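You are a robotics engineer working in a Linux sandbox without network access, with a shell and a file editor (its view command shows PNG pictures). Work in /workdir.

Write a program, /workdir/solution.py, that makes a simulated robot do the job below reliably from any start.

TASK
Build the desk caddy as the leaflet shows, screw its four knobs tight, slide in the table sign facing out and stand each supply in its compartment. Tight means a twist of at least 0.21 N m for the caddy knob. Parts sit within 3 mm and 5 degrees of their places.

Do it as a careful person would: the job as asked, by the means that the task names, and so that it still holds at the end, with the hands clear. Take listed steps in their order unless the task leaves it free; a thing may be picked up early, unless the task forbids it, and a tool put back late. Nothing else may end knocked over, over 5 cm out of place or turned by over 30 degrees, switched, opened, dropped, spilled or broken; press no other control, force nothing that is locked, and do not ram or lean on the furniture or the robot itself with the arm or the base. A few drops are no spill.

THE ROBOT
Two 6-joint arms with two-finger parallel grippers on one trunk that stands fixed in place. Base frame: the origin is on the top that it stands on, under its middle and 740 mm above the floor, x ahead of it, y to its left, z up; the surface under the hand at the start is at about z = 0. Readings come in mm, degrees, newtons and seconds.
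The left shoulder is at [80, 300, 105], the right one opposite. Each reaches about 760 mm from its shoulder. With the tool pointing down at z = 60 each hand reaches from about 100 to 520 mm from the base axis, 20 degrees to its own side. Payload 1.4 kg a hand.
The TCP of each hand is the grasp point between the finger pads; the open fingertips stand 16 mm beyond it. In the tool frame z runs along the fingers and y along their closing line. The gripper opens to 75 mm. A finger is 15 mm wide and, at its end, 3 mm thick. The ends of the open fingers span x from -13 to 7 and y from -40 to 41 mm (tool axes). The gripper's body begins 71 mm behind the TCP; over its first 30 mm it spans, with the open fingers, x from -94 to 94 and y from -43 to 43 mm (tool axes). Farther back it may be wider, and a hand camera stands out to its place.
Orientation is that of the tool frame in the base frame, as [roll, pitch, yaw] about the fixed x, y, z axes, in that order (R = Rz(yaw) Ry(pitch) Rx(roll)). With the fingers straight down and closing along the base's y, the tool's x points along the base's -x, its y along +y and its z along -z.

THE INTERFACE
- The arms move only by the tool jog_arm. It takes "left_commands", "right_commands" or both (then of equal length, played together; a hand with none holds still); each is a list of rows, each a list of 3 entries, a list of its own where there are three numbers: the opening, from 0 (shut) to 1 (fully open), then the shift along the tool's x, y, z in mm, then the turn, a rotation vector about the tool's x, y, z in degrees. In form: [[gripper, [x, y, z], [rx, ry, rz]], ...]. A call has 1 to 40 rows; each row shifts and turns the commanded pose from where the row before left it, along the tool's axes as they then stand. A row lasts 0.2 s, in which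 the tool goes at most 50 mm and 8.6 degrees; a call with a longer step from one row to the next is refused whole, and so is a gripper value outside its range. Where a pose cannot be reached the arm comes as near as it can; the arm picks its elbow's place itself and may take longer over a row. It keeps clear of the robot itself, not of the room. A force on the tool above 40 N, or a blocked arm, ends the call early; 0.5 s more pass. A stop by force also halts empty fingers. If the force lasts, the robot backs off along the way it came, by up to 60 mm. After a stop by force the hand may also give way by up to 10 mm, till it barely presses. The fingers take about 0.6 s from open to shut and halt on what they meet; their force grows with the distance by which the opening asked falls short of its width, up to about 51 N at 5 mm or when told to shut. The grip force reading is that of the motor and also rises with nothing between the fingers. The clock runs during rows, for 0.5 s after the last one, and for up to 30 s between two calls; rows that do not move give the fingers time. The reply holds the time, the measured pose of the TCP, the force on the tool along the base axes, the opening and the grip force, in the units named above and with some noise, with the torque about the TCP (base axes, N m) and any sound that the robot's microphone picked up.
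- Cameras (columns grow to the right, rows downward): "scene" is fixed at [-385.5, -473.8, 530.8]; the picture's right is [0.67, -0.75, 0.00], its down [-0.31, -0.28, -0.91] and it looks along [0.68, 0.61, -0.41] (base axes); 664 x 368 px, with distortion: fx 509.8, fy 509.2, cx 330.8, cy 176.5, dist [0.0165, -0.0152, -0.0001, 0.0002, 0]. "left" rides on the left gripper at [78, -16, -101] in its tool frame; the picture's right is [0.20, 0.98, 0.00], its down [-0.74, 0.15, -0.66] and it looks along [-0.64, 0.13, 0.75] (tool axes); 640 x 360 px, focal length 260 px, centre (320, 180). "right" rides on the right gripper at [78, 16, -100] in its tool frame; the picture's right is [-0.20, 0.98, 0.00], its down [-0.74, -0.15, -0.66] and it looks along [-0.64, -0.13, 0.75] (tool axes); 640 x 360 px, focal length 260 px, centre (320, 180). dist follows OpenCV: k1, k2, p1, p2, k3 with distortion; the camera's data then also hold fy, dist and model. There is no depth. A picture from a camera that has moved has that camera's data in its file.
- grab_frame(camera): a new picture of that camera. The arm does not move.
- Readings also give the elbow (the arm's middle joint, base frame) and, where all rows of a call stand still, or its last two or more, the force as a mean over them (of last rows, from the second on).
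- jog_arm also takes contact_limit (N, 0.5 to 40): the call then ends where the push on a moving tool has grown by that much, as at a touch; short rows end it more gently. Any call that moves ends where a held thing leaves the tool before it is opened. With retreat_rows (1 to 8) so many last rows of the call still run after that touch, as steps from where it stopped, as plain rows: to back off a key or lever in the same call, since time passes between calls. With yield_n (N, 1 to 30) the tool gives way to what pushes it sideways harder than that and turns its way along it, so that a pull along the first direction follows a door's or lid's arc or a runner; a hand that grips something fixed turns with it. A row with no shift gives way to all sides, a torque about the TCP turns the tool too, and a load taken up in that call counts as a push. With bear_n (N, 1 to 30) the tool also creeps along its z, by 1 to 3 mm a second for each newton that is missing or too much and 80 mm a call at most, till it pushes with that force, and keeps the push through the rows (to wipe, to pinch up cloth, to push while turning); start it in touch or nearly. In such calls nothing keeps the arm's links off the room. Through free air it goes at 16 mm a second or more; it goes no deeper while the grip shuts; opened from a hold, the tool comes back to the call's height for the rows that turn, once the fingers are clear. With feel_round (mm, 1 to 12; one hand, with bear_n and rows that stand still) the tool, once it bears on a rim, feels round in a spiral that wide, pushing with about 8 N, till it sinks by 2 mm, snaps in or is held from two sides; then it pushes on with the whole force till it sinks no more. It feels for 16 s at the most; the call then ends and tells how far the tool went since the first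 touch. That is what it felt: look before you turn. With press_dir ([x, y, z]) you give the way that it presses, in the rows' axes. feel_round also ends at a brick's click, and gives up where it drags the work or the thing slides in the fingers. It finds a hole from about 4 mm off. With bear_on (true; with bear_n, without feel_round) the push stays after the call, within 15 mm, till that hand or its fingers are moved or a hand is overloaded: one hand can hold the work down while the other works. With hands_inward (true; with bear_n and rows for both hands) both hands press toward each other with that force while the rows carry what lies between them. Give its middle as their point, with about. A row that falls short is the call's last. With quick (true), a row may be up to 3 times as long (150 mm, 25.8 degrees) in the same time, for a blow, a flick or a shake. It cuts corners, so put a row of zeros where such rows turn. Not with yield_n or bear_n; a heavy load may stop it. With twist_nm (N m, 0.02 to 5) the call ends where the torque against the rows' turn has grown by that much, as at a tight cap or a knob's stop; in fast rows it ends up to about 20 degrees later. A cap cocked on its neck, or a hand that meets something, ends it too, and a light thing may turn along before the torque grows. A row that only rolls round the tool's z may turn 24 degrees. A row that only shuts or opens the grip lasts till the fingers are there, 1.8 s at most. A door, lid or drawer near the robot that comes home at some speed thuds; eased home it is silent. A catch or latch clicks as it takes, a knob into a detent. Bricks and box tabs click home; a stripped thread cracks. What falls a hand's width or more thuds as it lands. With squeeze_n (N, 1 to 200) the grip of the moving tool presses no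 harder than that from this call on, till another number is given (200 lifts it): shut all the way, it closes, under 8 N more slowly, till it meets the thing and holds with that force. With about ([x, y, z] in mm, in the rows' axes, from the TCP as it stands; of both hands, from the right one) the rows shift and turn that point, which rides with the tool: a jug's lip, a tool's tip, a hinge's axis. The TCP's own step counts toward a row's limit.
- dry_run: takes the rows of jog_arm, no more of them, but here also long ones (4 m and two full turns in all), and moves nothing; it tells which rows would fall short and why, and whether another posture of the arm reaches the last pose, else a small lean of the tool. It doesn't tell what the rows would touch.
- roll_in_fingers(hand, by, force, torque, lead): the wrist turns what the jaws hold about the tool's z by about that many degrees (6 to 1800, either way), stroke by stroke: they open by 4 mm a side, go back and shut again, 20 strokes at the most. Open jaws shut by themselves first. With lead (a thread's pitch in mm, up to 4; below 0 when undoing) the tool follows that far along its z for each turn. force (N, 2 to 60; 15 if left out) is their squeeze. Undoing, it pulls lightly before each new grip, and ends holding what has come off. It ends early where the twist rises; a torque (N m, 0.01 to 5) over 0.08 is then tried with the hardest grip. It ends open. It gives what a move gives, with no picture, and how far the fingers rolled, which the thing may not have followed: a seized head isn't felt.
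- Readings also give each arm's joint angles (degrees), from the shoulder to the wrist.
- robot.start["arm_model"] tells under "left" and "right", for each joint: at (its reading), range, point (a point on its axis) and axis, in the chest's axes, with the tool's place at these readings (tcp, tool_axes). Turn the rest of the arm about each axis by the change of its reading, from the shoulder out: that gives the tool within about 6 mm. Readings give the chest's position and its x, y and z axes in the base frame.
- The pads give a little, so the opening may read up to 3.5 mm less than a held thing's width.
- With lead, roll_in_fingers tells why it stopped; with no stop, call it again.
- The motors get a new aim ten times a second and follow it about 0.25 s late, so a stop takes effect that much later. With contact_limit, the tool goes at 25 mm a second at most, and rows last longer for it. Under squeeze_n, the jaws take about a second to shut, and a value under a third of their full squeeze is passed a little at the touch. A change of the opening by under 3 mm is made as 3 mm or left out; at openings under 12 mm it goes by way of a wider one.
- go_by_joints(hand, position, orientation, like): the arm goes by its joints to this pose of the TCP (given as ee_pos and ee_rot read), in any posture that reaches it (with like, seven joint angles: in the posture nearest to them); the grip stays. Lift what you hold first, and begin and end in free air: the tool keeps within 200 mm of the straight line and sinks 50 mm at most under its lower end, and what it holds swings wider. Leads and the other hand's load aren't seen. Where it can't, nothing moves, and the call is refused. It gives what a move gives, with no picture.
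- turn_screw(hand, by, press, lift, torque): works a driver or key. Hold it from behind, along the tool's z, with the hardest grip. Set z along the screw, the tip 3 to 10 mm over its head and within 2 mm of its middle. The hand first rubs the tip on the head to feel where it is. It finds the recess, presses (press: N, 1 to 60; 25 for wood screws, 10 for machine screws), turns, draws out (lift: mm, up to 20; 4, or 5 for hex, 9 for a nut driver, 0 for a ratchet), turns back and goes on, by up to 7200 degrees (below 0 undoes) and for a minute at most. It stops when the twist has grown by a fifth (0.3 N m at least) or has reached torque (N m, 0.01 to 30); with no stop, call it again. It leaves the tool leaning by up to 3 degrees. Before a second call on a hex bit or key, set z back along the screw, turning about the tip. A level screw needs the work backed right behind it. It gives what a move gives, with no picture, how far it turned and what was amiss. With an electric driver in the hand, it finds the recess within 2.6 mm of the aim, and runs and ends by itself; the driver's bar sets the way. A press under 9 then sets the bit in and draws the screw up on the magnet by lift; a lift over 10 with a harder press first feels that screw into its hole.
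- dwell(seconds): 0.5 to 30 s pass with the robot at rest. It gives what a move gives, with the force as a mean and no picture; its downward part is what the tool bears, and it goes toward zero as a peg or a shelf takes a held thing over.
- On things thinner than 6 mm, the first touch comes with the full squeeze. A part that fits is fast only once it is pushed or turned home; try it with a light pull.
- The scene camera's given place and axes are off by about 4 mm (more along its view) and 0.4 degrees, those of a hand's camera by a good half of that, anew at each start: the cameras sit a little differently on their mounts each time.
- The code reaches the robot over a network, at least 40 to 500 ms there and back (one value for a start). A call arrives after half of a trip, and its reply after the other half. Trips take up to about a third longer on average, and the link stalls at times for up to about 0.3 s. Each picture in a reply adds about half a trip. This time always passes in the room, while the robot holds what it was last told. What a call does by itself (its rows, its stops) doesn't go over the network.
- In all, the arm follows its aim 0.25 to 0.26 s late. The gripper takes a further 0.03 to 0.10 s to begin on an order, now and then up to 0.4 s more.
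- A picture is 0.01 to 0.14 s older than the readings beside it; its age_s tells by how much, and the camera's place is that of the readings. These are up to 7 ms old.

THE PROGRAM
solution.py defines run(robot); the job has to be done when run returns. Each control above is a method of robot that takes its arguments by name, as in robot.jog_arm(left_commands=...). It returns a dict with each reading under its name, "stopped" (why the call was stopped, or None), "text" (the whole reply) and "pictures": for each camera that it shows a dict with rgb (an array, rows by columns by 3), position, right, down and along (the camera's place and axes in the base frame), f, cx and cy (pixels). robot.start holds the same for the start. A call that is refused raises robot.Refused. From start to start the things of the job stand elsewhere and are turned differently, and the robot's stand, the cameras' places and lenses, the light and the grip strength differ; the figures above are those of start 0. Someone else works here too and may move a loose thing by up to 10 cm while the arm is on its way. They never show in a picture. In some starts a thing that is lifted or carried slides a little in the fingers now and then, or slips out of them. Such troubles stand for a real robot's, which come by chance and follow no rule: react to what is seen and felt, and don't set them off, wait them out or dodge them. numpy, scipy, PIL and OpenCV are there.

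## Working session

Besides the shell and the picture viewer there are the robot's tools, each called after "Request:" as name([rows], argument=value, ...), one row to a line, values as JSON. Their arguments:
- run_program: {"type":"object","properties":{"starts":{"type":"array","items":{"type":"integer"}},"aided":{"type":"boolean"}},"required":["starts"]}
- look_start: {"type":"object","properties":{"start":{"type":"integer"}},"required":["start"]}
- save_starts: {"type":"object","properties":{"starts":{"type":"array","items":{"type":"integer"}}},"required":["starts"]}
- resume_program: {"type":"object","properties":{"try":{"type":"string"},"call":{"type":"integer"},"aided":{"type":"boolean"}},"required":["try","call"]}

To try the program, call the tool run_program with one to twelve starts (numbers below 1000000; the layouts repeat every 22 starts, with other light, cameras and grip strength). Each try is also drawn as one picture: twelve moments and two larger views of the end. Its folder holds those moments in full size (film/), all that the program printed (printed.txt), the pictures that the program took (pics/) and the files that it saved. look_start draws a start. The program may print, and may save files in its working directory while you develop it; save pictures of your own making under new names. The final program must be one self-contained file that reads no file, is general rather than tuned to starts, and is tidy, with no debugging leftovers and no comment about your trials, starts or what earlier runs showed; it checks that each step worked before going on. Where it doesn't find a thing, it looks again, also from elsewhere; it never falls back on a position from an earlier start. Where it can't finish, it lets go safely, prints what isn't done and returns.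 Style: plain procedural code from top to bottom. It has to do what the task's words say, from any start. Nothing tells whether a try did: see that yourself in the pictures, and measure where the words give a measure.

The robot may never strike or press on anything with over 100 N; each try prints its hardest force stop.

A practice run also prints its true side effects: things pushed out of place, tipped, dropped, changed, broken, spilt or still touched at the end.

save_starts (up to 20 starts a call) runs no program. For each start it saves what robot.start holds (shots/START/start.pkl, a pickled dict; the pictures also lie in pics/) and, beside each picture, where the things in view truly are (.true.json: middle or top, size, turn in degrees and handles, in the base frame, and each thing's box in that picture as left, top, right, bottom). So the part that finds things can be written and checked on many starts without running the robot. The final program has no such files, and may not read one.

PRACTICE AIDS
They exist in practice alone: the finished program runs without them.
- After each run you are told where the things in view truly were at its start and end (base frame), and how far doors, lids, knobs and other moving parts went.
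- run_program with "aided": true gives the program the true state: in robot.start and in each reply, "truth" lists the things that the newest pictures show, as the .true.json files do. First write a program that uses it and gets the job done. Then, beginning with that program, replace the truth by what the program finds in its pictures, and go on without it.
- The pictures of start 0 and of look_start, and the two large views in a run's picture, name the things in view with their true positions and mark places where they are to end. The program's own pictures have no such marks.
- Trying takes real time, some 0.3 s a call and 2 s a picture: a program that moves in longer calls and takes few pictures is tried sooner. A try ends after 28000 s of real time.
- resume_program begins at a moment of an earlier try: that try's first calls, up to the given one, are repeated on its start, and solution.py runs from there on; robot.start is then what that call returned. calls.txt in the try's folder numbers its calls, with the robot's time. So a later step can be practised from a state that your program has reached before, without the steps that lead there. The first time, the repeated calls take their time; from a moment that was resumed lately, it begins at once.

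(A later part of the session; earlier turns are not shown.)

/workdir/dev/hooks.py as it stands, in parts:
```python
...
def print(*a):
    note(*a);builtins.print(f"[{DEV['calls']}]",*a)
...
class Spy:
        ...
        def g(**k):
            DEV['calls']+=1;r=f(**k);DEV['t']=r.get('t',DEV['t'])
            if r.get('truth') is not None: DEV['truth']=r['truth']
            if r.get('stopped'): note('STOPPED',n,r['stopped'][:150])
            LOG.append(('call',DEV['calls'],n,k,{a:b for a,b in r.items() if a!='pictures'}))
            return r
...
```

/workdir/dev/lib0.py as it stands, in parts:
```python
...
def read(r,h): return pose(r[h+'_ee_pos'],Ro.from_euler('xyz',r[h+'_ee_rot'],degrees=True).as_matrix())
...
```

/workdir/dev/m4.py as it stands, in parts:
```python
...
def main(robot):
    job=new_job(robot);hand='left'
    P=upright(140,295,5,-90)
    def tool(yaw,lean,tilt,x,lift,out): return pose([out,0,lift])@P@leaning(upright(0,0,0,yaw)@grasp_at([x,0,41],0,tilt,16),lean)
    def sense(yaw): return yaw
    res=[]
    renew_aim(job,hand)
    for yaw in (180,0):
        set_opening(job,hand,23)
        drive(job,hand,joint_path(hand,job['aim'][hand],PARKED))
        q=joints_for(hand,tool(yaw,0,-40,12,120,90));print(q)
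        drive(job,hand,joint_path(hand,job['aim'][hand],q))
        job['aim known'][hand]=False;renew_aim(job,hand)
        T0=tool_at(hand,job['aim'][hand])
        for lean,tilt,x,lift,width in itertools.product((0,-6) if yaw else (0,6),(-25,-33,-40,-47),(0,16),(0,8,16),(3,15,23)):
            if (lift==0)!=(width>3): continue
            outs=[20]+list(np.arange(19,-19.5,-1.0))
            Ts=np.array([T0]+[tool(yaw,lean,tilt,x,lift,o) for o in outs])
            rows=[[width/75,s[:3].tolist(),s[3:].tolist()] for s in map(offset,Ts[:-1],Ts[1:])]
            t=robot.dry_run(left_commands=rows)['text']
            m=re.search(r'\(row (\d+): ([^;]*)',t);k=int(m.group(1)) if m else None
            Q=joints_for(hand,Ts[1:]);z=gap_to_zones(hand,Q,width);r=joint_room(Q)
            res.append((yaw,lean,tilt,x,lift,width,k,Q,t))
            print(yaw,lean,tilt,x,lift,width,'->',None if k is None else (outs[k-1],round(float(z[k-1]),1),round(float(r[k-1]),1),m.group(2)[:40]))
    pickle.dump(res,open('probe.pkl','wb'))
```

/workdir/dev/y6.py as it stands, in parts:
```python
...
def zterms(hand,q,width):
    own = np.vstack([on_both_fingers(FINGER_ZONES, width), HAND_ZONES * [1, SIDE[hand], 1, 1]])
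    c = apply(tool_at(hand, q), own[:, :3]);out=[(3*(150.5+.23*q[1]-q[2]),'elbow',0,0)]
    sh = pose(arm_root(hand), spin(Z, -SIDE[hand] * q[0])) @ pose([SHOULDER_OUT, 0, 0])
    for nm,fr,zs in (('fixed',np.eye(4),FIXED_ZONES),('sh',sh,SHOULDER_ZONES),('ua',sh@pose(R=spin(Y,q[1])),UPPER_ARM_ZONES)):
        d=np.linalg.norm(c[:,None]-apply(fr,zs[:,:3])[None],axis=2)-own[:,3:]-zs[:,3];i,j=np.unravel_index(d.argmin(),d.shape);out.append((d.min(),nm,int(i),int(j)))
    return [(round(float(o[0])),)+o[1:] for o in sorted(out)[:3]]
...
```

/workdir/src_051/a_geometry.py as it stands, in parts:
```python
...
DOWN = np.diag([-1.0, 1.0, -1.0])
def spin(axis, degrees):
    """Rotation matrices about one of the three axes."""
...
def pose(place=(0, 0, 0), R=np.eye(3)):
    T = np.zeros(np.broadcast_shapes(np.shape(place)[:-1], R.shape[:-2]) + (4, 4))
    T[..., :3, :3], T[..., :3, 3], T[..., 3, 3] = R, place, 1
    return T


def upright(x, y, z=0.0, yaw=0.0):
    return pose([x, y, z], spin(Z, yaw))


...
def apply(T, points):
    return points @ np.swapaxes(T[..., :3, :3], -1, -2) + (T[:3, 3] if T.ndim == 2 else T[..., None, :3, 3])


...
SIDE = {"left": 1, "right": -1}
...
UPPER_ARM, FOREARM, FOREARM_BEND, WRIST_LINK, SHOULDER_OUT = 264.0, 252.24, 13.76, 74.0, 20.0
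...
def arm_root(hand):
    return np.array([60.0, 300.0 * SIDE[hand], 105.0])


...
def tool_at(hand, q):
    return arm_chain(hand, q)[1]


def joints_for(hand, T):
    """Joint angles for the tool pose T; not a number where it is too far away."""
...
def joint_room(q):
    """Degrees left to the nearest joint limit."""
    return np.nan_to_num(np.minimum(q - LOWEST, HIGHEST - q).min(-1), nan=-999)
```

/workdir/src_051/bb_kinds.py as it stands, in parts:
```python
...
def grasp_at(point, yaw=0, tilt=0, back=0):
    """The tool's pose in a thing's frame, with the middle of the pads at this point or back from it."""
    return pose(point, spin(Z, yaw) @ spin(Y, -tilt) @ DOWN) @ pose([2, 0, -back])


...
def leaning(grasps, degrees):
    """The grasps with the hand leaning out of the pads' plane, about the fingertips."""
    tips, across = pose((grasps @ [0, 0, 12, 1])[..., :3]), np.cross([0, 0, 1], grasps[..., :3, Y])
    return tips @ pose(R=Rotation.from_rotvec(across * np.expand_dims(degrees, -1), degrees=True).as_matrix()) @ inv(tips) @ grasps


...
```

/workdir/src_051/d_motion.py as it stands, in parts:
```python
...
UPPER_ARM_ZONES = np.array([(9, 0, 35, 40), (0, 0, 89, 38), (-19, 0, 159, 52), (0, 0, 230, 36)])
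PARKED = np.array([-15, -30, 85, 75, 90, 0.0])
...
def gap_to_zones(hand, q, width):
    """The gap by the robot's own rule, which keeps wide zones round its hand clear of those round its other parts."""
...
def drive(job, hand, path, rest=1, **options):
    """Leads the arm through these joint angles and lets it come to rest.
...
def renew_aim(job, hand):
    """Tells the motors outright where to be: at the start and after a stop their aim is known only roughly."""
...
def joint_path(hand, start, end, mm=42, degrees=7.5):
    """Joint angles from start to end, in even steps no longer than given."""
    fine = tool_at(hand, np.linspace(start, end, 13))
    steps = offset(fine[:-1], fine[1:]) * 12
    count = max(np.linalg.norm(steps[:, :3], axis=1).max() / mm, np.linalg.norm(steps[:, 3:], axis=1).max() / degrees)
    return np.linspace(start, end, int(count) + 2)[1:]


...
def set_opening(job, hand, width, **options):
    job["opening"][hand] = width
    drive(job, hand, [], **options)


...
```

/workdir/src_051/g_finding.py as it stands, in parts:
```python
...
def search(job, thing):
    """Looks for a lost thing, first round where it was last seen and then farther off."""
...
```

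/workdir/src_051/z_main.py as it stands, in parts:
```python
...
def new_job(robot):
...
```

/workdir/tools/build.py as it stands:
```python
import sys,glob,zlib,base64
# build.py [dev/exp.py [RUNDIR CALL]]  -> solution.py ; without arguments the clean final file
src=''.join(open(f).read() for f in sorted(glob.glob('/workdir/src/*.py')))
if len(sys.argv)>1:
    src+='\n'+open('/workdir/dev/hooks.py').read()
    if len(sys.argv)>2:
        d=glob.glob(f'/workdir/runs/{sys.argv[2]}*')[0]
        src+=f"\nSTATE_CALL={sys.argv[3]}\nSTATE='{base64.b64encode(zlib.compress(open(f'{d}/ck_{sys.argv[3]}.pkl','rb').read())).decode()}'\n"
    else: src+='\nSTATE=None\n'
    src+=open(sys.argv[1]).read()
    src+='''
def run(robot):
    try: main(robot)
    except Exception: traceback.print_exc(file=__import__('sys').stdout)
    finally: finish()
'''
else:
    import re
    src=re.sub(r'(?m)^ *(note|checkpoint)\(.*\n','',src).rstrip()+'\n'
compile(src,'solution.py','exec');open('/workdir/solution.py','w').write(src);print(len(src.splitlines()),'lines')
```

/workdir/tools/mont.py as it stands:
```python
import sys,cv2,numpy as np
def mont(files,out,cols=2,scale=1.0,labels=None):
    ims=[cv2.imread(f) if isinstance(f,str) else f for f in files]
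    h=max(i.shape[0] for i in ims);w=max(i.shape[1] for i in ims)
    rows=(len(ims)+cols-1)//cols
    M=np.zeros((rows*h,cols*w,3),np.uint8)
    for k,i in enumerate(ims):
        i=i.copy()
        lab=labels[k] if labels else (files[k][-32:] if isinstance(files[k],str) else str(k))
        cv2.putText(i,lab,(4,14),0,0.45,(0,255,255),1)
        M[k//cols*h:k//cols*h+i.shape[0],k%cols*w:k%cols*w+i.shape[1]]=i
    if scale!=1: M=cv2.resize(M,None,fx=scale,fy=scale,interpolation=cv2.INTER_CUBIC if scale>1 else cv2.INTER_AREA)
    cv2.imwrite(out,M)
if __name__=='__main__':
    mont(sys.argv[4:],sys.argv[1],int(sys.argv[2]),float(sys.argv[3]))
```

Request:
run_program(starts=[18], aided=true)

```text
start 18: the program ran to its end; ended at 8 s after 4 calls; force stops 0; side effects: none; picture: runs/052_start18/film.png
truly, at the start (base frame, mm): caddy base middle [172.0, 474.0, 40.0], turned 76.0 degrees; corner post middle [225.0, 902.0, 33.0], turned -171.0 degrees; corner post middle [94.0, 760.0, 33.0], turned -115.0 degrees; corner post middle [269.0, 785.0, 33.0], turned -16.0 degrees; corner post middle [70.0, 673.0, 33.0], turned -13.0 degrees; red caddy wall middle [153.0, 655.0, 36.0], turned -90.0 degrees; yellow caddy wall middle [244.0, 655.0, 36.0], turned -90.0 degrees; green caddy wall middle [288.0, 655.0, 36.0], turned -90.0 degrees; blue caddy wall middle [200.0, 655.0, 36.0], turned -90.0 degrees; lower divider middle [205.0, 295.0, 35.0], turned -90.0 degrees; upper divider middle [245.0, 295.0, 35.0], turned -90.0 degrees; table sign middle [140.0, 295.0, 30.0], turned -90.0 degrees; crayon tube middle [147.0, 199.0, 51.0], turned -133.0 degrees; glue stick middle [-47.0, 228.0, 55.0], turned -86.0 degrees; glue bottle middle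 [349.0, 240.0, 65.0], turned 155.0 degrees; pencil tube middle [280.0, 98.0, 56.0], turned 19.0 degrees
truly, at the end (base frame, mm): caddy base middle [172.0, 474.0, 40.0], turned 76.0 degrees; corner post middle [225.0, 902.0, 33.0], turned -171.0 degrees; corner post middle [94.0, 760.0, 33.0], turned -115.0 degrees; corner post middle [269.0, 785.0, 33.0], turned -16.0 degrees; corner post middle [70.0, 673.0, 33.0], turned -13.0 degrees; red caddy wall middle [153.0, 655.0, 36.0], turned -90.0 degrees; yellow caddy wall middle [244.0, 655.0, 36.0], turned -90.0 degrees; green caddy wall middle [288.0, 655.0, 36.0], turned -90.0 degrees; blue caddy wall middle [200.0, 655.0, 36.0], turned -90.0 degrees; lower divider middle [205.0, 295.0, 35.0], turned -90.0 degrees; upper divider middle [245.0, 295.0, 35.0], turned -90.0 degrees; table sign middle [140.0, 295.0, 30.0], turned -90.0 degrees; crayon tube middle [147.0, 199.0, 51.0], turned -133.0 degrees; glue stick middle [-47.0, 228.0, 55.0], turned -86.0 degrees; glue bottle middle [349.0, 240.0, 65.0], turned 155.0 degrees; pencil tube middle [280.0, 98.0, 56.0], turned 19.0 degrees
[0] [-42.61  -0.73 110.41  99.93  61.76  39.79]
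Traceback (most recent call last):
  File "solution.py", line 2482, in run
    try: main(robot)
         ~~~~^^^^^^^
  File "solution.py", line 2466, in main
    drive(job,hand,joint_path(hand,job['aim'][hand],q))
    ~~~~~^^^^^^^^^^^^^^^^^^^^^^^^^^^^^^^^^^^^^^^^^^^^^^
  File "solution.py", line 2445, in drive
    a=job['aim'][hand].copy();q0=motor_joints(job,hand);r=_drive(job,hand,path,rest,**o)
                                                          ~~~~~~^^^^^^^^^^^^^^^^^^^^^^^^
  File "solution.py", line 799, in drive
    raise RuntimeError(stop.split(";")[0])
RuntimeError: a pose is out of reach
```

```bash
cd /workdir && python3 - <<'E'
exec(open('/workdir/dev/off.py').read())
P=upright(140,295,5,-90)
def tool(yaw,lean,tilt,x,lift,out): return pose([out,0,lift])@P@leaning(upright(0,0,0,yaw)@grasp_at([x,0,41],0,tilt,16),lean)
for yaw in (0,180):
  for tilt in (-40,-20,0):
    for lift,out in ((35,25),(50,30)):
        q=joints_for('left',tool(yaw,0,tilt,12,lift,out));print(yaw,tilt,lift,out,q,joint_room(q),gap_to_zones('left',q,23))
E
```

```text
0 -40 35 25 [ 57.74  -1.08 131.95  84.49 110.07 -25.8 ] 3.512401325831405 25.276531114491576
0 -40 50 30 [ 56.53  -2.15 129.15  87.99 110.77 -26.86] 0.012541997193665111 31.363774014920125
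0 -20 35 25 [ 48.53 -20.02 133.76  81.52 103.09 -39.71] 6.4836283938061 22.65762064999015
0 -20 50 30 [ 47.21 -19.83 130.17  84.61 103.44 -41.02] 3.3870064481561144 30.41639754609983
0 0 35 25 [ 29.33 -34.97 135.1   79.87  90.   -60.67] 8.133916205239274 19.707361961604178
0 0 50 30 [ 28.21 -33.56 131.1   82.45  90.   -61.79] 5.546276962965095 28.8084039882378
180 -40 35 25 [-56.12  -3.09 133.78  84.17  69.    27.22] 3.82961048427174 21.768031066120983
180 -40 50 30 [-54.87  -4.15 130.93  87.68  68.29  28.32] 0.3195200607835602 26.01131309411079
180 -20 35 25 [-46.02 -22.04 134.96  81.75  76.26  42.2 ] 6.250250460228017 19.09831326600043
180 -20 50 30 [-44.69 -21.76 131.33  84.78  75.93  43.53] 3.218586478385305 26.588771931158334
180 0 35 25 [-25.02 -36.13 135.55  80.57  90.    64.98] 7.425585052021802 16.9044707715871
180 0 50 30 [-24.01 -34.63 131.54  83.09  90.    65.99] 4.91376275862612 26.78374277308879
```

```bash
cd /workdir && sed -i 's/tool(yaw,0,-40,12,120,90)/tool(yaw,0,-20,12,40,25)/' dev/m4.py && python3 tools/build.py dev/m4.py
```

```text
2484 lines
```

Request:
run_program(starts=[18], aided=true)

```text
start 18: the program ran to its end; ended at 59 s after 137 calls; force stops 0; side effects: none; picture: runs/053_start18/film.png
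truly, at the start (base frame, mm): caddy base middle [172.0, 474.0, 40.0], turned 76.0 degrees; corner post middle [225.0, 902.0, 33.0], turned -171.0 degrees; corner post middle [94.0, 760.0, 33.0], turned -115.0 degrees; corner post middle [269.0, 785.0, 33.0], turned -16.0 degrees; corner post middle [70.0, 673.0, 33.0], turned -13.0 degrees; red caddy wall middle [153.0, 655.0, 36.0], turned -90.0 degrees; yellow caddy wall middle [244.0, 655.0, 36.0], turned -90.0 degrees; green caddy wall middle [288.0, 655.0, 36.0], turned -90.0 degrees; blue caddy wall middle [200.0, 655.0, 36.0], turned -90.0 degrees; lower divider middle [205.0, 295.0, 35.0], turned -90.0 degrees; upper divider middle [245.0, 295.0, 35.0], turned -90.0 degrees; table sign middle [140.0, 295.0, 30.0], turned -90.0 degrees; crayon tube middle [147.0, 199.0, 51.0], turned -133.0 degrees; glue stick middle [-47.0, 228.0, 55.0], turned -86.0 degrees; glue bottle middle [349.0, 240.0, 65.0], turned 155.0 degrees; pencil tube middle [280.0, 98.0, 56.0], turned 19.0 degrees
truly, at the end (base frame, mm): caddy base middle [172.0, 474.0, 40.0], turned 76.0 degrees; corner post middle [225.0, 902.0, 33.0], turned -171.0 degrees; corner post middle [94.0, 760.0, 33.0], turned -115.0 degrees; corner post middle [269.0, 785.0, 33.0], turned -16.0 degrees; corner post middle [70.0, 673.0, 33.0], turned -13.0 degrees; red caddy wall middle [153.0, 655.0, 36.0], turned -90.0 degrees; yellow caddy wall middle [244.0, 655.0, 36.0], turned -90.0 degrees; blue caddy wall middle [200.0, 655.0, 36.0], turned -90.0 degrees; lower divider middle [205.0, 295.0, 35.0], turned -90.0 degrees; upper divider middle [245.0, 295.0, 35.0], turned -90.0 degrees; table sign middle [140.0, 295.0, 30.0], turned -90.0 degrees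; crayon tube middle [147.0, 199.0, 51.0], turned -133.0 degrees; glue stick middle [-47.0, 228.0, 55.0], turned -86.0 degrees; glue bottle middle [349.0, 240.0, 65.0], turned 155.0 degrees; pencil tube middle [280.0, 98.0, 56.0], turned 19.0 degrees; caddy knob middle [345.0, 365.0, 7.0], turned 166.0 degrees
0 -47 16 16 3 -> (np.float64(-4.0), -1.5, 6.0, "the arm would meet the robot's body")
[0] 0 6 -25 0 0 15 -> None
[0] 0 6 -25 0 0 23 -> None
[0] 0 6 -25 0 8 3 -> None
[0] 0 6 -25 0 16 3 -> None
[0] 0 6 -25 16 0 15 -> None
[0] 0 6 -25 16 0 23 -> None
[0] 0 6 -25 16 8 3 -> None
[0] 0 6 -25 16 16 3 -> None
[0] 0 6 -33 0 0 15 -> (np.float64(0.0), 3.6, 5.8, "the arm would meet the robot's body")
[0] 0 6 -33 0 0 23 -> (np.float64(0.0), 0.8, 5.8, "the arm would meet the robot's body")
[0] 0 6 -33 0 8 3 -> (np.float64(-1.0), -4.6, 6.9, "the arm would meet the robot's body")
[0] 0 6 -33 0 16 3 -> (np.float64(-2.0), -6.4, 6.7, "the arm would meet the robot's body")
[0] 0 6 -33 16 0 15 -> (np.float64(-11.0), 0.8, 7.6, "the arm would meet the robot's body")
[0] 0 6 -33 16 0 23 -> (np.float64(-11.0), -1.7, 7.6, "the arm would meet the robot's body")
[0] 0 6 -33 16 8 3 -> (np.float64(-11.0), -5.9, 8.5, "the arm would meet the robot's body")
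[0] 0 6 -33 16 16 3 -> (np.float64(-11.0), -6.9, 6.4, "the arm would meet the robot's body")
[0] 0 6 -40 0 0 15 -> (np.float64(-4.0), 1.9, 6.5, "the arm would meet the robot's body")
[0] 0 6 -40 0 0 23 -> (np.float64(-4.0), -0.9, 6.5, "the arm would meet the robot's body")
[0] 0 6 -40 0 8 3 -> (np.float64(-4.0), -5.7, 7.5, "the arm would meet the robot's body")
[0] 0 6 -40 0 16 3 -> (np.float64(-4.0), -7.0, 6.4, "the arm would meet the robot's body")
[0] 0 6 -40 16 0 15 -> (np.float64(-13.0), -0.7, 8.8, "the arm would meet the robot's body")
[0] 0 6 -40 16 0 23 -> (np.float64(-13.0), -0.9, 8.8, "the arm would meet the robot's body")
[0] 0 6 -40 16 8 3 -> (np.float64(-15.0), -6.9, 7.9, "the arm would meet the robot's body")
[0] 0 6 -40 16 16 3 -> (np.float64(-14.0), -7.4, 5.7, "the arm would meet the robot's body")
[0] 0 6 -47 0 0 15 -> (np.float64(-8.0), -7.3, 7.3, "the arm would meet the robot's body")
[0] 0 6 -47 0 0 23 -> (np.float64(-8.0), -7.3, 7.3, "the arm would meet the robot's body")
[0] 0 6 -47 0 8 3 -> (np.float64(-8.0), -7.4, 8.0, "the arm would meet the robot's body")
[0] 0 6 -47 0 16 3 -> (np.float64(-6.0), -7.4, 6.0, "the arm would meet the robot's body")
[0] 0 6 -47 16 0 15 -> (np.float64(-12.0), -2.1, 9.4, "the arm would meet the robot's body")
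[0] 0 6 -47 16 0 23 -> (np.float64(-12.0), -2.1, 9.4, "the arm would meet the robot's body")
[0] 0 6 -47 16 8 3 -> (np.float64(-12.0), -2.4, 7.2, "the arm would meet the robot's body")
[0] 0 6 -47 16 16 3 -> (np.float64(-18.0), -8.6, 5.0, "the arm would meet the robot's body")
```

```bash
cd /workdir && python3 - <<'E'
exec(open('/workdir/dev/y6.py').read().split("if __name__")[0])
R=pickle.load(open('runs/053_start18/probe.pkl','rb'))
outs=[20]+list(np.arange(19,-19.5,-1.0))
rows={}
for yaw,lean,tilt,x,lift,width,k,Q,t in R:
    if k: s=f"{outs[k-1]:4.0f} {str(zterms('left',Q[k-1],width)[0]):22s}"
    else: s=f"none {t[:60] if 'short' in t else ''} z={gap_to_zones('left',Q,width).min():.0f} r={joint_room(Q).min():.0f}".ljust(27)
    rows.setdefault((yaw,lean,tilt,x),[]).append(s)
for k,v in rows.items(): print(str(k).ljust(20),*v)
print([t for *_,k,Q,t in R if k is None][0][:400])
E
```

```text
(180, 0, -25, 0)     none  z=-21 r=0             none  z=-23 r=0             none  z=-28 r=2             none  z=-29 r=3            
(180, 0, -25, 16)    none  z=-15 r=3             none  z=-18 r=3             none  z=-22 r=4             none  z=-23 r=6            
(180, 0, -33, 0)       11 (2, 'sh', 4, 0)          11 (2, 'sh', 4, 0)          10 (1, 'sh', 3, 0)           7 (-3, 'sh', 3, 0)      
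(180, 0, -33, 16)       4 (7, 'sh', 3, 0)           4 (5, 'sh', 1, 0)           2 (-1, 'sh', 3, 0)          1 (-3, 'sh', 3, 0)      
(180, 0, -40, 0)        8 (4, 'sh', 4, 0)           8 (4, 'sh', 4, 0)           7 (0, 'sh', 3, 0)           6 (-2, 'sh', 3, 0)      
(180, 0, -40, 16)      -2 (2, 'fixed', 4, 3)       -2 (2, 'sh', 1, 0)          -2 (-3, 'sh', 3, 0)         -2 (-4, 'sh', 3, 0)      
(180, 0, -47, 0)        4 (-4, 'fixed', 4, 3)       4 (-4, 'fixed', 4, 3)       4 (-1, 'sh', 3, 0)          4 (-3, 'sh', 3, 0)      
(180, 0, -47, 16)      -9 (-8, 'fixed', 4, 3)      -9 (-8, 'fixed', 4, 3)      -7 (-5, 'sh', 3, 0)         -6 (-6, 'sh', 3, 0)      
(180, -6, -25, 0)    none  z=-18 r=2             none  z=-21 r=2             none  z=-26 r=3             none  z=-27 r=5            
(180, -6, -25, 16)   none  z=-13 r=4             none  z=-16 r=4             none  z=-20 r=5             none  z=-21 r=6            
(180, -6, -33, 0)       5 (2, 'sh', 4, 0)           5 (2, 'sh', 4, 0)           3 (-4, 'sh', 3, 0)          1 (-7, 'sh', 3, 0)      
(180, -6, -33, 16)     -2 (4, 'sh', 3, 0)          -2 (1, 'sh', 1, 0)          -3 (-4, 'sh', 3, 0)         -4 (-6, 'sh', 3, 0)      
(180, -6, -40, 0)       3 (4, 'sh', 4, 0)           3 (2, 'sh', 1, 0)           2 (-3, 'sh', 3, 0)          0 (-7, 'sh', 3, 0)      
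(180, -6, -40, 16)     -6 (2, 'sh', 3, 0)          -6 (0, 'sh', 1, 0)          -6 (-5, 'sh', 3, 0)         -6 (-6, 'sh', 3, 0)      
(180, -6, -47, 0)      -1 (-6, 'fixed', 4, 3)      -1 (-6, 'fixed', 4, 3)      -1 (-5, 'sh', 3, 0)         -1 (-6, 'sh', 3, 0)      
(180, -6, -47, 16)    -11 (-7, 'fixed', 4, 3)     -11 (-7, 'fixed', 4, 3)     -10 (-6, 'sh', 3, 0)         -9 (-7, 'sh', 3, 0)      
(0, 0, -25, 0)       none  z=-17 r=2             none  z=-20 r=2             none  z=-25 r=3             none  z=-25 r=5            
(0, 0, -25, 16)      none  z=-12 r=4             none  z=-13 r=4             none  z=-17 r=6             none  z=-17 r=7            
(0, 0, -33, 0)          5 (6, 'sh', 4, 0)           5 (4, 'sh', 3, 0)           5 (-1, 'sh', 1, 0)          3 (-4, 'sh', 1, 0)      
(0, 0, -33, 16)        -6 (-4, 'ua', 6, 1)         -6 (-4, 'ua', 6, 1)         -6 (-3, 'sh', 1, 0)         -7 (-5, 'sh', 1, 0)      
(0, 0, -40, 0)          1 (-2, 'ua', 6, 1)          1 (-2, 'ua', 6, 1)          1 (-3, 'sh', 1, 0)          1 (-4, 'sh', 1, 0)      
(0, 0, -40, 16)        -5 (-6, 'ua', 6, 1)         -5 (-6, 'ua', 6, 1)         -7 (-6, 'ua', 6, 1)         -8 (-4, 'sh', 1, 0)      
(0, 0, -47, 0)          0 (-7, 'ua', 6, 1)          0 (-7, 'ua', 6, 1)         -1 (-6, 'ua', 6, 1)         -2 (-5, 'sh', 1, 0)      
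(0, 0, -47, 16)        -1 (-4, 'ua', 6, 1)         -1 (-4, 'ua', 6, 1)         -2 (-3, 'ua', 6, 1)         -4 (-2, 'ua', 6, 1)      
(0, 6, -25, 0)       none  z=-15 r=3             none  z=-18 r=3             none  z=-23 r=4             none  z=-23 r=5            
(0, 6, -25, 16)      none  z=-8 r=6              none  z=-11 r=6             none  z=-15 r=7             none  z=-16 r=6            
(0, 6, -33, 0)          0 (4, 'sh', 1, 0)           0 (1, 'sh', 3, 0)          -1 (-5, 'sh', 1, 0)         -2 (-6, 'sh', 1, 0)      
(0, 6, -33, 16)       -11 (1, 'sh', 1, 0)         -11 (-2, 'sh', 3, 0)        -11 (-6, 'sh', 1, 0)        -11 (-7, 'sh', 1, 0)      
(0, 6, -40, 0)         -4 (2, 'sh', 1, 0)          -4 (-1, 'sh', 3, 0)         -4 (-6, 'sh', 1, 0)         -4 (-7, 'sh', 1, 0)      
(0, 6, -40, 16)       -13 (-1, 'ua', 6, 1)        -13 (-1, 'sh', 3, 0)        -15 (-7, 'sh', 1, 0)        -14 (-7, 'sh', 1, 0)      
(0, 6, -47, 0)         -8 (-7, 'fixed', 4, 2)      -8 (-7, 'fixed', 4, 2)      -8 (-7, 'sh', 1, 0)         -6 (-7, 'sh', 1, 0)      
(0, 6, -47, 16)       -12 (-2, 'fixed', 4, 2)     -12 (-2, 'fixed', 4, 2)     -12 (-2, 'sh', 1, 0)        -18 (-9, 'sh', 1, 0)      
every row is in reach
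```

```bash
cd /workdir && grep -l "ZONES\|least_squares" dev/*.py | xargs ls -lt | head -8; ls -S runs/*/*.pkl | grep -v "ck_\|log.pkl" | head; grep -l "dry_run" dev/*.py
```

```text
-rw-r--r-- 1 agent agent 1656 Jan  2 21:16 dev/y6.py
-rw-r--r-- 1 agent agent  834 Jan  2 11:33 dev/y1.py
-rw-r--r-- 1 agent agent 2243 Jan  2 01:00 dev/s2.py
-rw-r--r-- 1 agent agent 3231 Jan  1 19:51 dev/sc8.py
-rw-r--r-- 1 agent agent 1249 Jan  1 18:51 dev/sc6.py
-rw-r--r-- 1 agent agent 1349 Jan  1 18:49 dev/sc5.py
-rw-r--r-- 1 agent agent 1597 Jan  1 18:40 dev/fr2.py
-rw-r--r-- 1 agent agent 7887 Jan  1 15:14 dev/off.py
runs/043_start0/side.pkl
runs/035_start0/dry.pkl
runs/033_start0/dry.pkl
runs/053_start18/probe.pkl
runs/026_start0/dry.pkl
dev/m4.py
dev/x10.py
dev/x11.py
```

```bash
cd /workdir && cat dev/sc8.py; cat dev/x11.py | head -40
```

```text
exec(open('/workdir/dev/off.py').read())
import re
R=[r+(44,) for r in pickle.load(open('/workdir/dev/sc2.pkl','rb'))]
for k,Q,t in pickle.load(open('/workdir/runs/033_start0/dry.pkl','rb')):
    m=re.search(r'\(row (\d+): ([^;]*)',t);n=int(m[1]) if m else len(Q)
    if n>=17: R.append(('left','right' if k=='column' else 'mast',Q,n,m[2] if m else 'ok',47))
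R=[r for r in R if r[3]>13]
# everything mirrored to the left hand
Q=np.array([(r[2][r[3]-1]+r[2][min(r[3],len(r[2])-1)])/2 for r in R]);hit=np.array([r[4]!='ok' for r in R]);W=np.array([r[5] for r in R])
kind=np.array([0 if r[0]==r[1] else 2 if r[1]=='mast' else 1 for r in R]);oth=np.array(['other' in r[4] for r in R])
J,T=arm_chain('left',Q);sw=pose(arm_root('left'),spin(Z,-Q[:,0]));up=pose(J[0],spin(Z,-Q[:,0])@spin(Y,Q[:,1]))
Jo,_=arm_chain('right',PARKED);swo=pose(arm_root('right'),spin(Z,PARKED[0]));upo=pose(Jo[0],spin(Z,PARKED[0])@spin(Y,PARKED[1]))
P0=dict(fing=[(-3,3,2,14),(-15,6,-25,22),(-25,10,-52,28)],body=[(-65,0,-90,38),(-5,0,-90,38),(-44,0,-130,42),(40,0,-105,25),(78,-16,-105,34),(-44,0,-175,42)],
 foot=[(58,68,15,45),(60,0,35,45)],sh=[(0,0,-30,40),(20,0,0,45)],arm=[(0,0,45,36),(0,0,90,32),(0,0,135,32),(0,0,180,32),(0,0,230,36)],mast=[(0,0,15,50),(0,0,60,45),(-10,0,100,45),(-24,0,140,45),(-38,0,180,45),(-52,0,220,45),(-66,0,260,45),(-80,0,300,45)])
P0={k:np.array(v,float) for k,v in P0.items()};x0=np.concatenate([v.ravel() for v in P0.values()])
def unpack(x):
    P={};i=0
    for k,v in P0.items(): P[k]=x[i:i+v.size].reshape(-1,4);i+=v.size
    return P
def gaps(x):
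    P=unpack(x);n=len(Q);f=P['fing']
    loc=np.concatenate([f[None,:,:3]*[1,s,1]+W[:,None,None]*[0,s/2,0] for s in (1,-1)]+[np.broadcast_to(P['body'][:,:3],(n,6,3))],1);r=np.r_[f[:,3],f[:,3],P['body'][:,3]]
    C=np.einsum('nij,nkj->nki',T[:,:3,:3],loc)+T[:,None,:3,3]
    ft=P['foot'];F=np.array([(ft[0,0],y+s*ft[0,1],*ft[0,2:]) for y in (300,-300) for s in (1,-1)]+[(ft[1,0],y,*ft[1,2:]) for y in (300,-300)]+list(P['mast']*[1,0,1,1]))
    sh=P['sh']*[1,0,1,1];ar=P['arm']*[1,0,1,1]
    O=np.concatenate([np.broadcast_to(F[:,:3],(n,len(F),3)),apply(sw,sh[:,:3]),apply(up,ar[:,:3])],1);ro=np.r_[F[:,3],sh[:,3],ar[:,3]]
    O2=np.vstack([apply(swo,sh[:,:3]),apply(upo,ar[:,:3])]);r2=np.r_[sh[:,3],ar[:,3]]
    return np.linalg.norm(C[:,:,None]-O[:,None],axis=-1)-r[:,None]-ro,np.linalg.norm(C[:,:,None]-O2,axis=-1)-r[:,None]-r2-x_m
x_m=0
def res(x):
    a,b=[g.min((1,2)) for g in gaps(x)]
    return np.r_[np.where(hit&~oth,a,np.minimum(a,0)),np.where(hit&oth,b,np.minimum(b,0)),(x-x0)/12]
best=None
for x_m in (0,8,16):
    s=least_squares(res,x0,loss='soft_l1',f_scale=2,max_nfev=40);print(x_m,s.cost)
    if best is None or s.cost<best[0].cost: best=(s,x_m)
s,x_m=best;x=s.x
for k,v in unpack(x).items(): print(k,v.round(0).tolist())
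a,b=gaps(x);g=np.where(oth,b.min((1,2)),a.min((1,2)))
for k in range(3): print(k,np.percentile(g[hit&(kind==k)],[0,5,25,50,75,95,100]),'free',np.percentile(g[~hit&(kind==k)],[0,5,25]) if (~hit&(kind==k)).any() else '')
import collections
m=hit&(kind==0);print(collections.Counter(divmod(int(i),a.shape[2]) for i in a[m].reshape(m.sum(),-1).argmin(1)).most_common(14))
pickle.dump((unpack(x),x_m),open('/workdir/dev/scfit.pkl','wb'))
def main(robot):
    job=new_job(Spy(robot));rng=np.random.default_rng(1);out=[];R=job['robot']
    for h in SIDE: park(job,h)
    for h in SIDE: set_opening(job,h,44,rest=3)
    for hand,target,count in (('left','left',330),('right','right',170),('right','left',150),('left','right',100)):
        centre=arm_root(target)*[1,1,0];N=200000;own=hand==target
        r=rng.uniform(45,110,N);a=rng.uniform(-100,100,N) if own else rng.uniform(-80,20,N)*SIDE[target]
        out_dir=np.c_[np.cos(np.radians(a)),np.sin(np.radians(a)),0*a];P=centre+r[:,None]*out_dir+np.outer(rng.uniform(15,100,N),[0,0,1])
        T=pose(P,spin(Z,rng.uniform(0,360,N))@spin(Y,rng.uniform(-70,40,N))@DOWN);q=joints_for(hand,T);qo=joints_for(hand,pose(out_dir*90)@T)
        m=(joint_room(q)>-1)&(joint_room(qo)>0)&(np.abs(q-qo).max(1)<60);n=0
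        for goal,T1,o in zip(q[m],T[m],out_dir[m]):
            way=joints_for(hand,pose(np.outer(np.linspace(90,0,28),o))@T1);mid=np.array([min(way[0,0],40),*way[0,1:]])
            Q=np.vstack([np.linspace(job['aim'][hand]+job['lead'][hand],mid,8),np.linspace(mid,way[0],6)[1:],way[1:]])
            try: t=R.dry_run(**{hand+'_commands':rows_through(job,hand,Q)})['text']
            except robot.Refused as e: print('refused',e);continue
            out.append((hand,target,Q,t));n+=1
            if n==count: break
    pickle.dump(out,open('dry.pkl','wb'));print(len(out))
```

```bash
cd /workdir && cat > dev/m4.py <<'E'
import re,itertools
def main(robot):
    job=new_job(robot);hand='left';rng=np.random.default_rng(0)
    P=upright(140,295,5,-90)
    def tool(yaw,lean,tilt,x,lift,out): return pose([out,0,lift])@P@leaning(upright(0,0,0,yaw)@grasp_at([x,0,41],0,tilt,16),lean)
    res=[]
    def scan(Ts,width,tag):
        Ts=np.concatenate([tool_at(hand,job['aim'][hand])[None],Ts])
        rows=[[width/75,s[:3].tolist(),s[3:].tolist()] for s in map(offset,Ts[:-1],Ts[1:])]
        t=robot.dry_run(left_commands=rows)['text']
        m=re.search(r'\(row (\d+): ([^)]*)',t)
        res.append((tag,width,int(m.group(1)) if m else None,joints_for(hand,Ts[1:]),m.group(2) if m else 'ok'))
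    def go(q):
        drive(job,hand,joint_path(hand,job['aim'][hand],PARKED));drive(job,hand,joint_path(hand,job['aim'][hand],q));renew_aim(job,hand)
    renew_aim(job,'right');drive(job,'right',joint_path('right',job['aim']['right'],PARKED));renew_aim(job,hand)
    for yaw in (180,0):
        go(joints_for(hand,tool(yaw,0,-10,12,85,55)))
        for width in (3,13,23):
            set_opening(job,hand,width,rest=5);n=0
            while n<50:
                c=(yaw,rng.uniform(-12,12),rng.uniform(-48,-12),rng.uniform(-5,18),rng.uniform(0,30)*(rng.random()<.7))
                Ts=np.array([tool(*c,o) for o in np.arange(19,-20.5,-1.0)])
                if joint_room(joints_for(hand,Ts[:25])).min()>0: scan(Ts,width,c);n+=1
    go(joints_for(hand,pose([210,30,200],spin(Z,-60)@DOWN)))
    for width in (27,50):
        set_opening(job,hand,width,rest=5);n=0
        while n<90:
            a=np.radians(rng.uniform(-30,60));o=np.array([np.cos(a),np.sin(a),0]);z=rng.uniform(60,115);R=spin(Z,rng.uniform(-180,60))@spin(Y,rng.normal(0,6))@spin(X,rng.normal(0,3))@DOWN
            Ts=pose(np.outer(np.linspace(160,82,40),o)+[0,0,z],R);Q=joints_for(hand,Ts);g=gap_to_zones(hand,Q,width)
            if joint_room(Q).min()>0 and g[0]>10 and g[-1]<0: scan(Ts,width,'mast');n+=1
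    pickle.dump(res,open('probe.pkl','wb'));print(len(res))
E
python3 - <<'E'
exec(open('/workdir/dev/off.py').read())
P=upright(140,295,5,-90)
def tool(yaw,lean,tilt,x,lift,out): return pose([out,0,lift])@P@leaning(upright(0,0,0,yaw)@grasp_at([x,0,41],0,tilt,16),lean)
for yaw in (0,180):
    for a in ((-10,12,85,55),(-5,12,75,45),(0,12,70,45)):
        q=joints_for('left',tool(yaw,0,*a));print(a,q,joint_room(q))
q=joints_for('left',pose([210,30,200],spin(Z,-60)@DOWN));print(q,joint_room(q))
E
```

```text
(-10, 12, 85, 55) [ 33.7  -22.54 119.92  88.21  98.31 -55.9 ] -0.21332153659595576
(-5, 12, 75, 45) [ 30.87 -27.3  123.48  86.39  94.29 -59.03] 1.608947698295509
(0, 12, 70, 45) [ 25.27 -29.78 124.84  84.94  90.   -64.73] 3.0588204880309178
(-10, 12, 85, 55) [-30.66 -23.87 120.68  88.33  81.41  58.96] -0.32693972431503937
(-5, 12, 75, 45) [-27.38 -28.49 124.08  86.72  85.56  62.53] 1.2827794077164185
(0, 12, 70, 45) [-21.41 -30.69 125.26  85.43  90.    68.59] 2.572287339110474
[60.83 21.59 61.3  97.1  90.    0.83] -9.102568842990195
```

```bash
cd /workdir && sed -i 's/tool(yaw,0,-10,12,85,55)/tool(yaw,0,0,12,70,45)/; s/pose(\[210,30,200\],spin(Z,-60)@DOWN)/pose([210,60,160],spin(Z,-60)@spin(Y,-12)@DOWN)/' dev/m4.py && python3 - <<'E'
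exec(open('/workdir/dev/off.py').read())
q=joints_for('left',pose([210,60,160],spin(Z,-60)@spin(Y,-12)@DOWN));print(q,joint_room(q))
E
python3 tools/build.py dev/m4.py
```

```text
[58.05  1.38 94.35 72.29 89.6  -1.9 ] 15.714302810397314
2489 lines
```

Request:
run_program(starts=[18], aided=true)

```text
start 18: the program ran to its end; ended at 186 s after 500 calls; force stops 0; side effects: none; picture: runs/054_start18/film.png
truly, at the start (base frame, mm): caddy base middle [172.0, 474.0, 40.0], turned 76.0 degrees; corner post middle [225.0, 902.0, 33.0], turned -171.0 degrees; corner post middle [94.0, 760.0, 33.0], turned -115.0 degrees; corner post middle [269.0, 785.0, 33.0], turned -16.0 degrees; corner post middle [70.0, 673.0, 33.0], turned -13.0 degrees; red caddy wall middle [153.0, 655.0, 36.0], turned -90.0 degrees; yellow caddy wall middle [244.0, 655.0, 36.0], turned -90.0 degrees; green caddy wall middle [288.0, 655.0, 36.0], turned -90.0 degrees; blue caddy wall middle [200.0, 655.0, 36.0], turned -90.0 degrees; lower divider middle [205.0, 295.0, 35.0], turned -90.0 degrees; upper divider middle [245.0, 295.0, 35.0], turned -90.0 degrees; table sign middle [140.0, 295.0, 30.0], turned -90.0 degrees; crayon tube middle [147.0, 199.0, 51.0], turned -133.0 degrees; glue stick middle [-47.0, 228.0, 55.0], turned -86.0 degrees; glue bottle middle [349.0, 240.0, 65.0], turned 155.0 degrees; pencil tube middle [280.0, 98.0, 56.0], turned 19.0 degrees
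truly, at the end (base frame, mm): caddy base middle [172.0, 474.0, 40.0], turned 76.0 degrees; corner post middle [225.0, 902.0, 33.0], turned -171.0 degrees; corner post middle [94.0, 760.0, 33.0], turned -115.0 degrees; corner post middle [269.0, 785.0, 33.0], turned -16.0 degrees; corner post middle [70.0, 673.0, 33.0], turned -13.0 degrees; red caddy wall middle [153.0, 655.0, 36.0], turned -90.0 degrees; yellow caddy wall middle [244.0, 655.0, 36.0], turned -90.0 degrees; green caddy wall middle [288.0, 655.0, 36.0], turned -90.0 degrees; blue caddy wall middle [200.0, 655.0, 36.0], turned -90.0 degrees; lower divider middle [205.0, 295.0, 35.0], turned -90.0 degrees; upper divider middle [245.0, 295.0, 35.0], turned -90.0 degrees; table sign middle [140.0, 295.0, 30.0], turned -90.0 degrees; crayon tube middle [147.0, 199.0, 51.0], turned -133.0 degrees; glue stick middle [-47.0, 228.0, 55.0], turned -86.0 degrees; glue bottle middle [349.0, 240.0, 65.0], turned 155.0 degrees; pencil tube middle [280.0, 98.0, 56.0], turned 19.0 degrees
[0] 480
```

```bash
cd /workdir && cat > dev/y7.py <<'E'
exec(open('/workdir/dev/y6.py').read().split("if __name__")[0])
import re,collections
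R=pickle.load(open('runs/054_start18/probe.pkl','rb'))
print(collections.Counter((r[0]=='mast',r[1],r[4].split(';')[0]) for r in R))
print([r[4] for r in R if r[2]][:3],[r[4] for r in R if r[2] and r[0]=='mast'][:3])
for mast in (0,1):
  for w in (3,13,23,27,50):
    rr=[r for r in R if (r[0]=='mast')==mast and r[1]==w]
    if not rr: continue
    by=collections.defaultdict(list)
    for tag,width,k,Q,t in rr:
        if k and 'body' in t and k>1: z=zterms('left',Q[k-1],width)[0];by[z[1:]].append(z[0])
        elif k==1: by['first'].append(gap_to_zones('left',Q[0],width))
        elif not k: by['free'].append(gap_to_zones('left',Q,width).min())
    print(mast,w);[print('    ',k,len(v),np.percentile(v,[0,25,50,75,100])) for k,v in by.items()]
E
python3 dev/y7.py
```

```text
Counter({(False, 13, "the arm would meet the robot's body"): 100, (False, 23, "the arm would meet the robot's body"): 100, (False, 3, "the arm would meet the robot's body"): 99, (True, 50, "the arm would meet the robot's body"): 61, (True, 27, "the arm would meet the robot's body"): 52, (True, 27, 'ok'): 38, (True, 50, 'ok'): 29, (False, 3, 'ok'): 1})
["the arm would meet the robot's body; short by 3.0 mm and 0.0 degrees; no clear posture reaches the last pose from here; it does with the tool turned by [-20.0, 17.0, -14.0] degrees about the base axes", "the arm would meet the robot's body; short by 7.0 mm and 3.0 degrees; no clear posture reaches the last pose from here", "the arm would meet the robot's body; short by 3.0 mm and 0.0 degrees; no clear posture reaches the last pose from here; it does with the tool turned by [-9.0, 7.0, -9.0] degrees about the base axes"] ["the arm would meet the robot's body; short by 5.0 mm and 0.0 degrees; no clear posture reaches the last pose from here; it does with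 the tool turned by [-29.0, -3.0, -6.0] degrees about the base axes", "the arm would meet the robot's body; short by 4.0 mm and 0.0 degrees; no clear posture reaches the last pose from here; it does with the tool turned by [12.0, 10.0, 0.0] degrees about the base axes", "the arm would meet the robot's body; short by 3.0 mm and 0.0 degrees; no clear posture reaches the last pose from here; it does with the tool turned by [-11.0, 10.0, -1.0] degrees about the base axes"]
0 3
     ('sh', 4, 0) 8 [-5.   -1.75  0.    2.25  4.  ]
     first 3 [-12.56 -11.42 -10.28  -3.4    3.48]
     ('fixed', 4, 3) 6 [-16.   -14.75 -12.    -5.5   -2.  ]
     ('sh', 3, 0) 36 [-18. -16. -12.  -7.   0.]
     ('ua', 6, 1) 13 [-8. -7. -6. -3. -1.]
     ('sh', 1, 0) 32 [-18.  -14.  -12.5 -11.   -1. ]
     ('fixed', 4, 2) 1 [-11. -11. -11. -11. -11.]
     free 1 [-13.54 -13.54 -13.54 -13.54 -13.54]
0 13
     ('sh', 3, 0) 27 [-8.  -5.5 -3.  -1.5  3. ]
     ('sh', 4, 0) 15 [-6. -2. -1.  2.  2.]
     ('fixed', 4, 3) 6 [-8.   -6.25 -3.   -0.5   2.  ]
     ('ua', 4, 0) 2 [-1.   -0.75 -0.5  -0.25  0.  ]
     first 10 [-10.16  -9.42  -6.9   -1.51   1.17]
     ('elbow', 0, 0) 2 [-3.  -2.5 -2.  -1.5 -1. ]
     ('sh', 1, 0) 23 [-9.  -6.5 -5.  -3.   3. ]
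     ('ua', 6, 1) 13 [-7. -7. -5. -4. -1.]
     ('fixed', 4, 2) 2 [-10.    -8.75  -7.5   -6.25  -5.  ]
0 23
     ('sh', 4, 0) 16 [-3.   -1.25  2.    6.25  8.  ]
     ('ua', 4, 0) 3 [-4.  -1.5  1.   2.5  4. ]
     first 6 [-9.2  -5.64 -2.01  2.58  4.93]
     ('sh', 1, 0) 28 [-8.   -4.   -2.    0.25  4.  ]
     ('fixed', 4, 3) 3 [-3.  -1.5  0.   1.5  3. ]
     ('ua', 6, 1) 14 [-8.   -5.75 -4.   -3.    5.  ]
     ('sh', 3, 0) 27 [-6.  -5.  -3.  -0.5  4. ]
     ('fixed', 4, 2) 2 [-2.   -1.75 -1.5  -1.25 -1.  ]
     ('sh', 2, 0) 1 [-5. -5. -5. -5. -5.]
1 27
     free 38 [-22.27 -14.5   -7.26  -3.88  -0.61]
     ('fixed', 4, 10) 29 [-25. -23. -17. -13.  -6.]
     ('fixed', 4, 9) 12 [-25.   -20.75 -18.5  -14.   -10.  ]
     ('fixed', 6, 10) 7 [-15.  -14.5 -13.  -12.   -7. ]
     ('fixed', 6, 11) 3 [-8. -8. -8. -8. -8.]
     ('fixed', 6, 9) 1 [-5. -5. -5. -5. -5.]
1 50
     ('fixed', 4, 9) 18 [-24.   -18.25  -8.    -4.25   2.  ]
     ('fixed', 6, 11) 6 [-14.   -12.75 -11.5   -9.5   -9.  ]
     free 29 [-21.84 -10.23  -6.61  -3.82  -0.13]
     ('fixed', 4, 10) 24 [-26.  -24.  -16.5  -7.    1. ]
     ('fixed', 6, 10) 9 [-17. -11. -10.  -9.  -8.]
     ('fixed', 4, 11) 4 [-24.   -22.5  -22.   -18.75  -9.  ]
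```

```bash
cd /workdir && cat > dev/y8.py <<'E'
exec(open('/workdir/dev/off.py').read())
import re
R=[r+(44,) for r in pickle.load(open('/workdir/dev/sc2.pkl','rb'))]
for k,Q,t in pickle.load(open('/workdir/runs/033_start0/dry.pkl','rb')):
    m=re.search(r'\(row (\d+): ([^;]*)',t);n=int(m[1]) if m else len(Q)
    if n>=17: R.append(('left','right' if k=='column' else 'mast',Q,n,m[2] if m else 'ok',47))
R=[r for r in R if r[3]>13]
Dt=[((r[2][r[3]-1]+r[2][min(r[3],len(r[2])-1)])/2,r[4]!='ok',r[5],0 if r[0]==r[1] else 2 if r[1]=='mast' else 1) for r in R]
for tag,w,k,Q,t in pickle.load(open('/workdir/runs/054_start18/probe.pkl','rb')):
    kind=4 if tag=='mast' else 3
    if k and k>1: Dt.append(((Q[k-1]+Q[k-2])/2,True,w,kind))
    elif not k: Dt.append((Q[-1],False,w,kind))
Dt+=[(np.array(q),True,26,5) for q in ([86.5,6.8,105.4,68,86.8,-53],[86.2,7.2,105.2,68.6,86.6,-48.3],[86.3,5.3,106.6,67.7,87,-47.1],[86.7,3.6,108.1,67.7,87.1,-46.4])]
Q,hit,W,kind=map(np.array,zip(*Dt));print(np.bincount(kind))
T=tool_at('left',Q);n=len(Q)
def frames(arm,a):
    sh=pose(arm_root(arm),spin(Z,-SIDE[arm]*a[...,0]))@pose([SHOULDER_OUT,0,0]);return sh,sh@pose(R=spin(Y,a[...,1]))
F1,F2=frames('left',Q);G1,G2=frames('right',PARKED)
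old=np.array([gap_to_zones('left',q,w) for q,w in zip(Q,W)])
def show(g):
    for k in range(6): print('  ',k,np.percentile(g[hit&(kind==k)],[0,2,10,50,90,98,100]).round(1),'free',np.percentile(g[~hit&(kind==k)],[0,10]).round(1) if (~hit&(kind==k)).any() else '')
    print('   by width',[np.median(g[hit&(kind==3)&(W==w)]).round(1) for w in (3,13,23)])
show(old)
P0=dict(fing=[(-3,1,9,7),(-10,3,-18,13),(-20,6,-45,20)],body=[(-70,0,-85,40),(-44,22,-88,38),(-44,-22,-88,38),(-10,0,-88,40),(-46,0,-145,48),(80,-19,-109,18)],
 foot=[(66,75,36,37),(59,0,72,45)],sh=[(-13,0,-12,57),(10,0,-10,30)],arm=UPPER_ARM_ZONES,mast=[(-2,0,29,53),(-7,0,50,47),(0,0,55,32)])
P0={k:np.array(v,float) for k,v in P0.items()};x0=np.concatenate([v.ravel() for v in P0.values()])
def unpack(x):
    P={};i=0
    for k,v in P0.items(): P[k]=x[i:i+v.size].reshape(-1,4);i+=v.size
    return P
def gaps(x):
    P=unpack(x);f=P['fing'];b=P['body']
    loc=np.concatenate([f[None,:,:3]*[1,s,1]+W[:,None,None]*[0,s/2,0] for s in (1,-1)]+[np.broadcast_to(b[:,:3],(n,len(b),3))],1);r=np.r_[f[:,3],f[:,3],b[:,3]]
    C=np.einsum('nij,nkj->nki',T[:,:3,:3],loc)+T[:,None,:3,3]
    ft=P['foot'];m=P['mast'];F=np.array([(ft[0,0],y+s*ft[0,1],*ft[0,2:]) for y in (300,-300) for s in (1,-1)]+[(ft[1,0],y,*ft[1,2:]) for y in (300,-300)]+list(m[:2]*[1,0,1,1])+[(-0.34*(z-m[2,2]),0,z,m[2,3]) for z in range(90,400,25)])
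    sh=P['sh']*[1,0,1,1];ar=P['arm']*[1,0,1,1];F=np.vstack([F,np.c_[apply(G1,sh[:,:3]),sh[:,3]],np.c_[apply(G2,ar[:,:3]),ar[:,3]]])
    O=np.concatenate([np.broadcast_to(F[:,:3],(n,len(F),3)),apply(F1,sh[:,:3]),apply(F2,ar[:,:3])],1);ro=np.r_[F[:,3],sh[:,3],ar[:,3]]
    d=np.sqrt(np.maximum((C**2).sum(-1)[:,:,None]+(O**2).sum(-1)[:,None]-2*C@O.transpose(0,2,1),0))-r[:,None]-ro
    return np.minimum(d.min((1,2)),3*(150.5+0.23*Q[:,1]-Q[:,2]))
def res(x):
    a=gaps(x);a=np.where(hit,a,np.minimum(a,0));return np.r_[a*np.where(a>0,1.5,1)*np.where(kind==5,3,1),(x-x0)/6]
s=least_squares(res,x0,loss='soft_l1',f_scale=3,max_nfev=45);x=s.x.round(0)
for k,v in unpack(x).items(): print(k,v.astype(int).tolist())
show(gaps(x))
E
time python3 dev/y8.py
```

```text
[481 404 214 281 180   4]
   0 [-24.2 -13.4  -6.1  -1.    3.6   6.3   8.7] free [-15.2  -1.6]
   1 [-17.2  -9.2  -5.1   0.5   6.1  14.5  27.5] free [-11.8  -0.4]
   2 [-24.3 -19.6 -13.3  -1.5   6.9  14.3  31.2] free [-19.5 -12.1]
   3 [-18.  -15.9 -13.1  -4.    2.4   4.9   8.2] free [-13.5 -13.5]
   4 [-24.6 -23.8 -22.9 -13.2  -5.   -0.5   2.8] free [-22.3 -17.6]
   5 [4.1 4.2 4.2 4.8 5.7 5.8 5.8] free 
   by width [np.float64(-10.3), np.float64(-3.3), np.float64(-1.7)]
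fing [[-3, -1, 9, 7], [-35, 5, -31, 14], [-1, 3, -50, 19]]
body [[-95, -51, -52, -3], [-56, 28, -122, 53], [-51, -6, -79, 46], [-19, 2, -101, 48], [-42, -20, -164, 55], [82, -19, -101, 12]]
foot [[65, 76, 36, 39], [59, 0, 72, 45]]
sh [[-12, 0, -7, 57], [10, 0, -10, 30]]
arm [[9, 0, 24, 42], [0, 0, 84, 38], [-22, 0, 151, 58], [0, 0, 230, 36]]
mast [[0, 0, 26, 55], [-15, 0, 68, 51], [0, 0, 77, 26]]
   0 [-24.2 -13.9  -6.   -1.    2.7   4.9   7.3] free [-15.2  -1.6]
   1 [-19.9  -9.3  -5.1  -0.2   4.    6.8   9.7] free [-10.9  -1.7]
   2 [-19.1 -15.5  -8.4  -1.    8.3  16.3  19.5] free [-10.4  -3.3]
   3 [-7.2 -3.8 -2.4 -0.7  0.6  1.8  4.4] free [0.4 0.4]
   4 [-21.  -14.6  -6.1  -1.7   2.2   4.7  10.1] free [-9.1 -2.1]
   5 [0.1 0.1 0.1 0.6 1.1 1.1 1.1] free 
   by width [np.float64(-0.9), np.float64(-0.7), np.float64(-0.7)]
real	0m26.492s
user	0m26.582s
sys	0m4.075s
```

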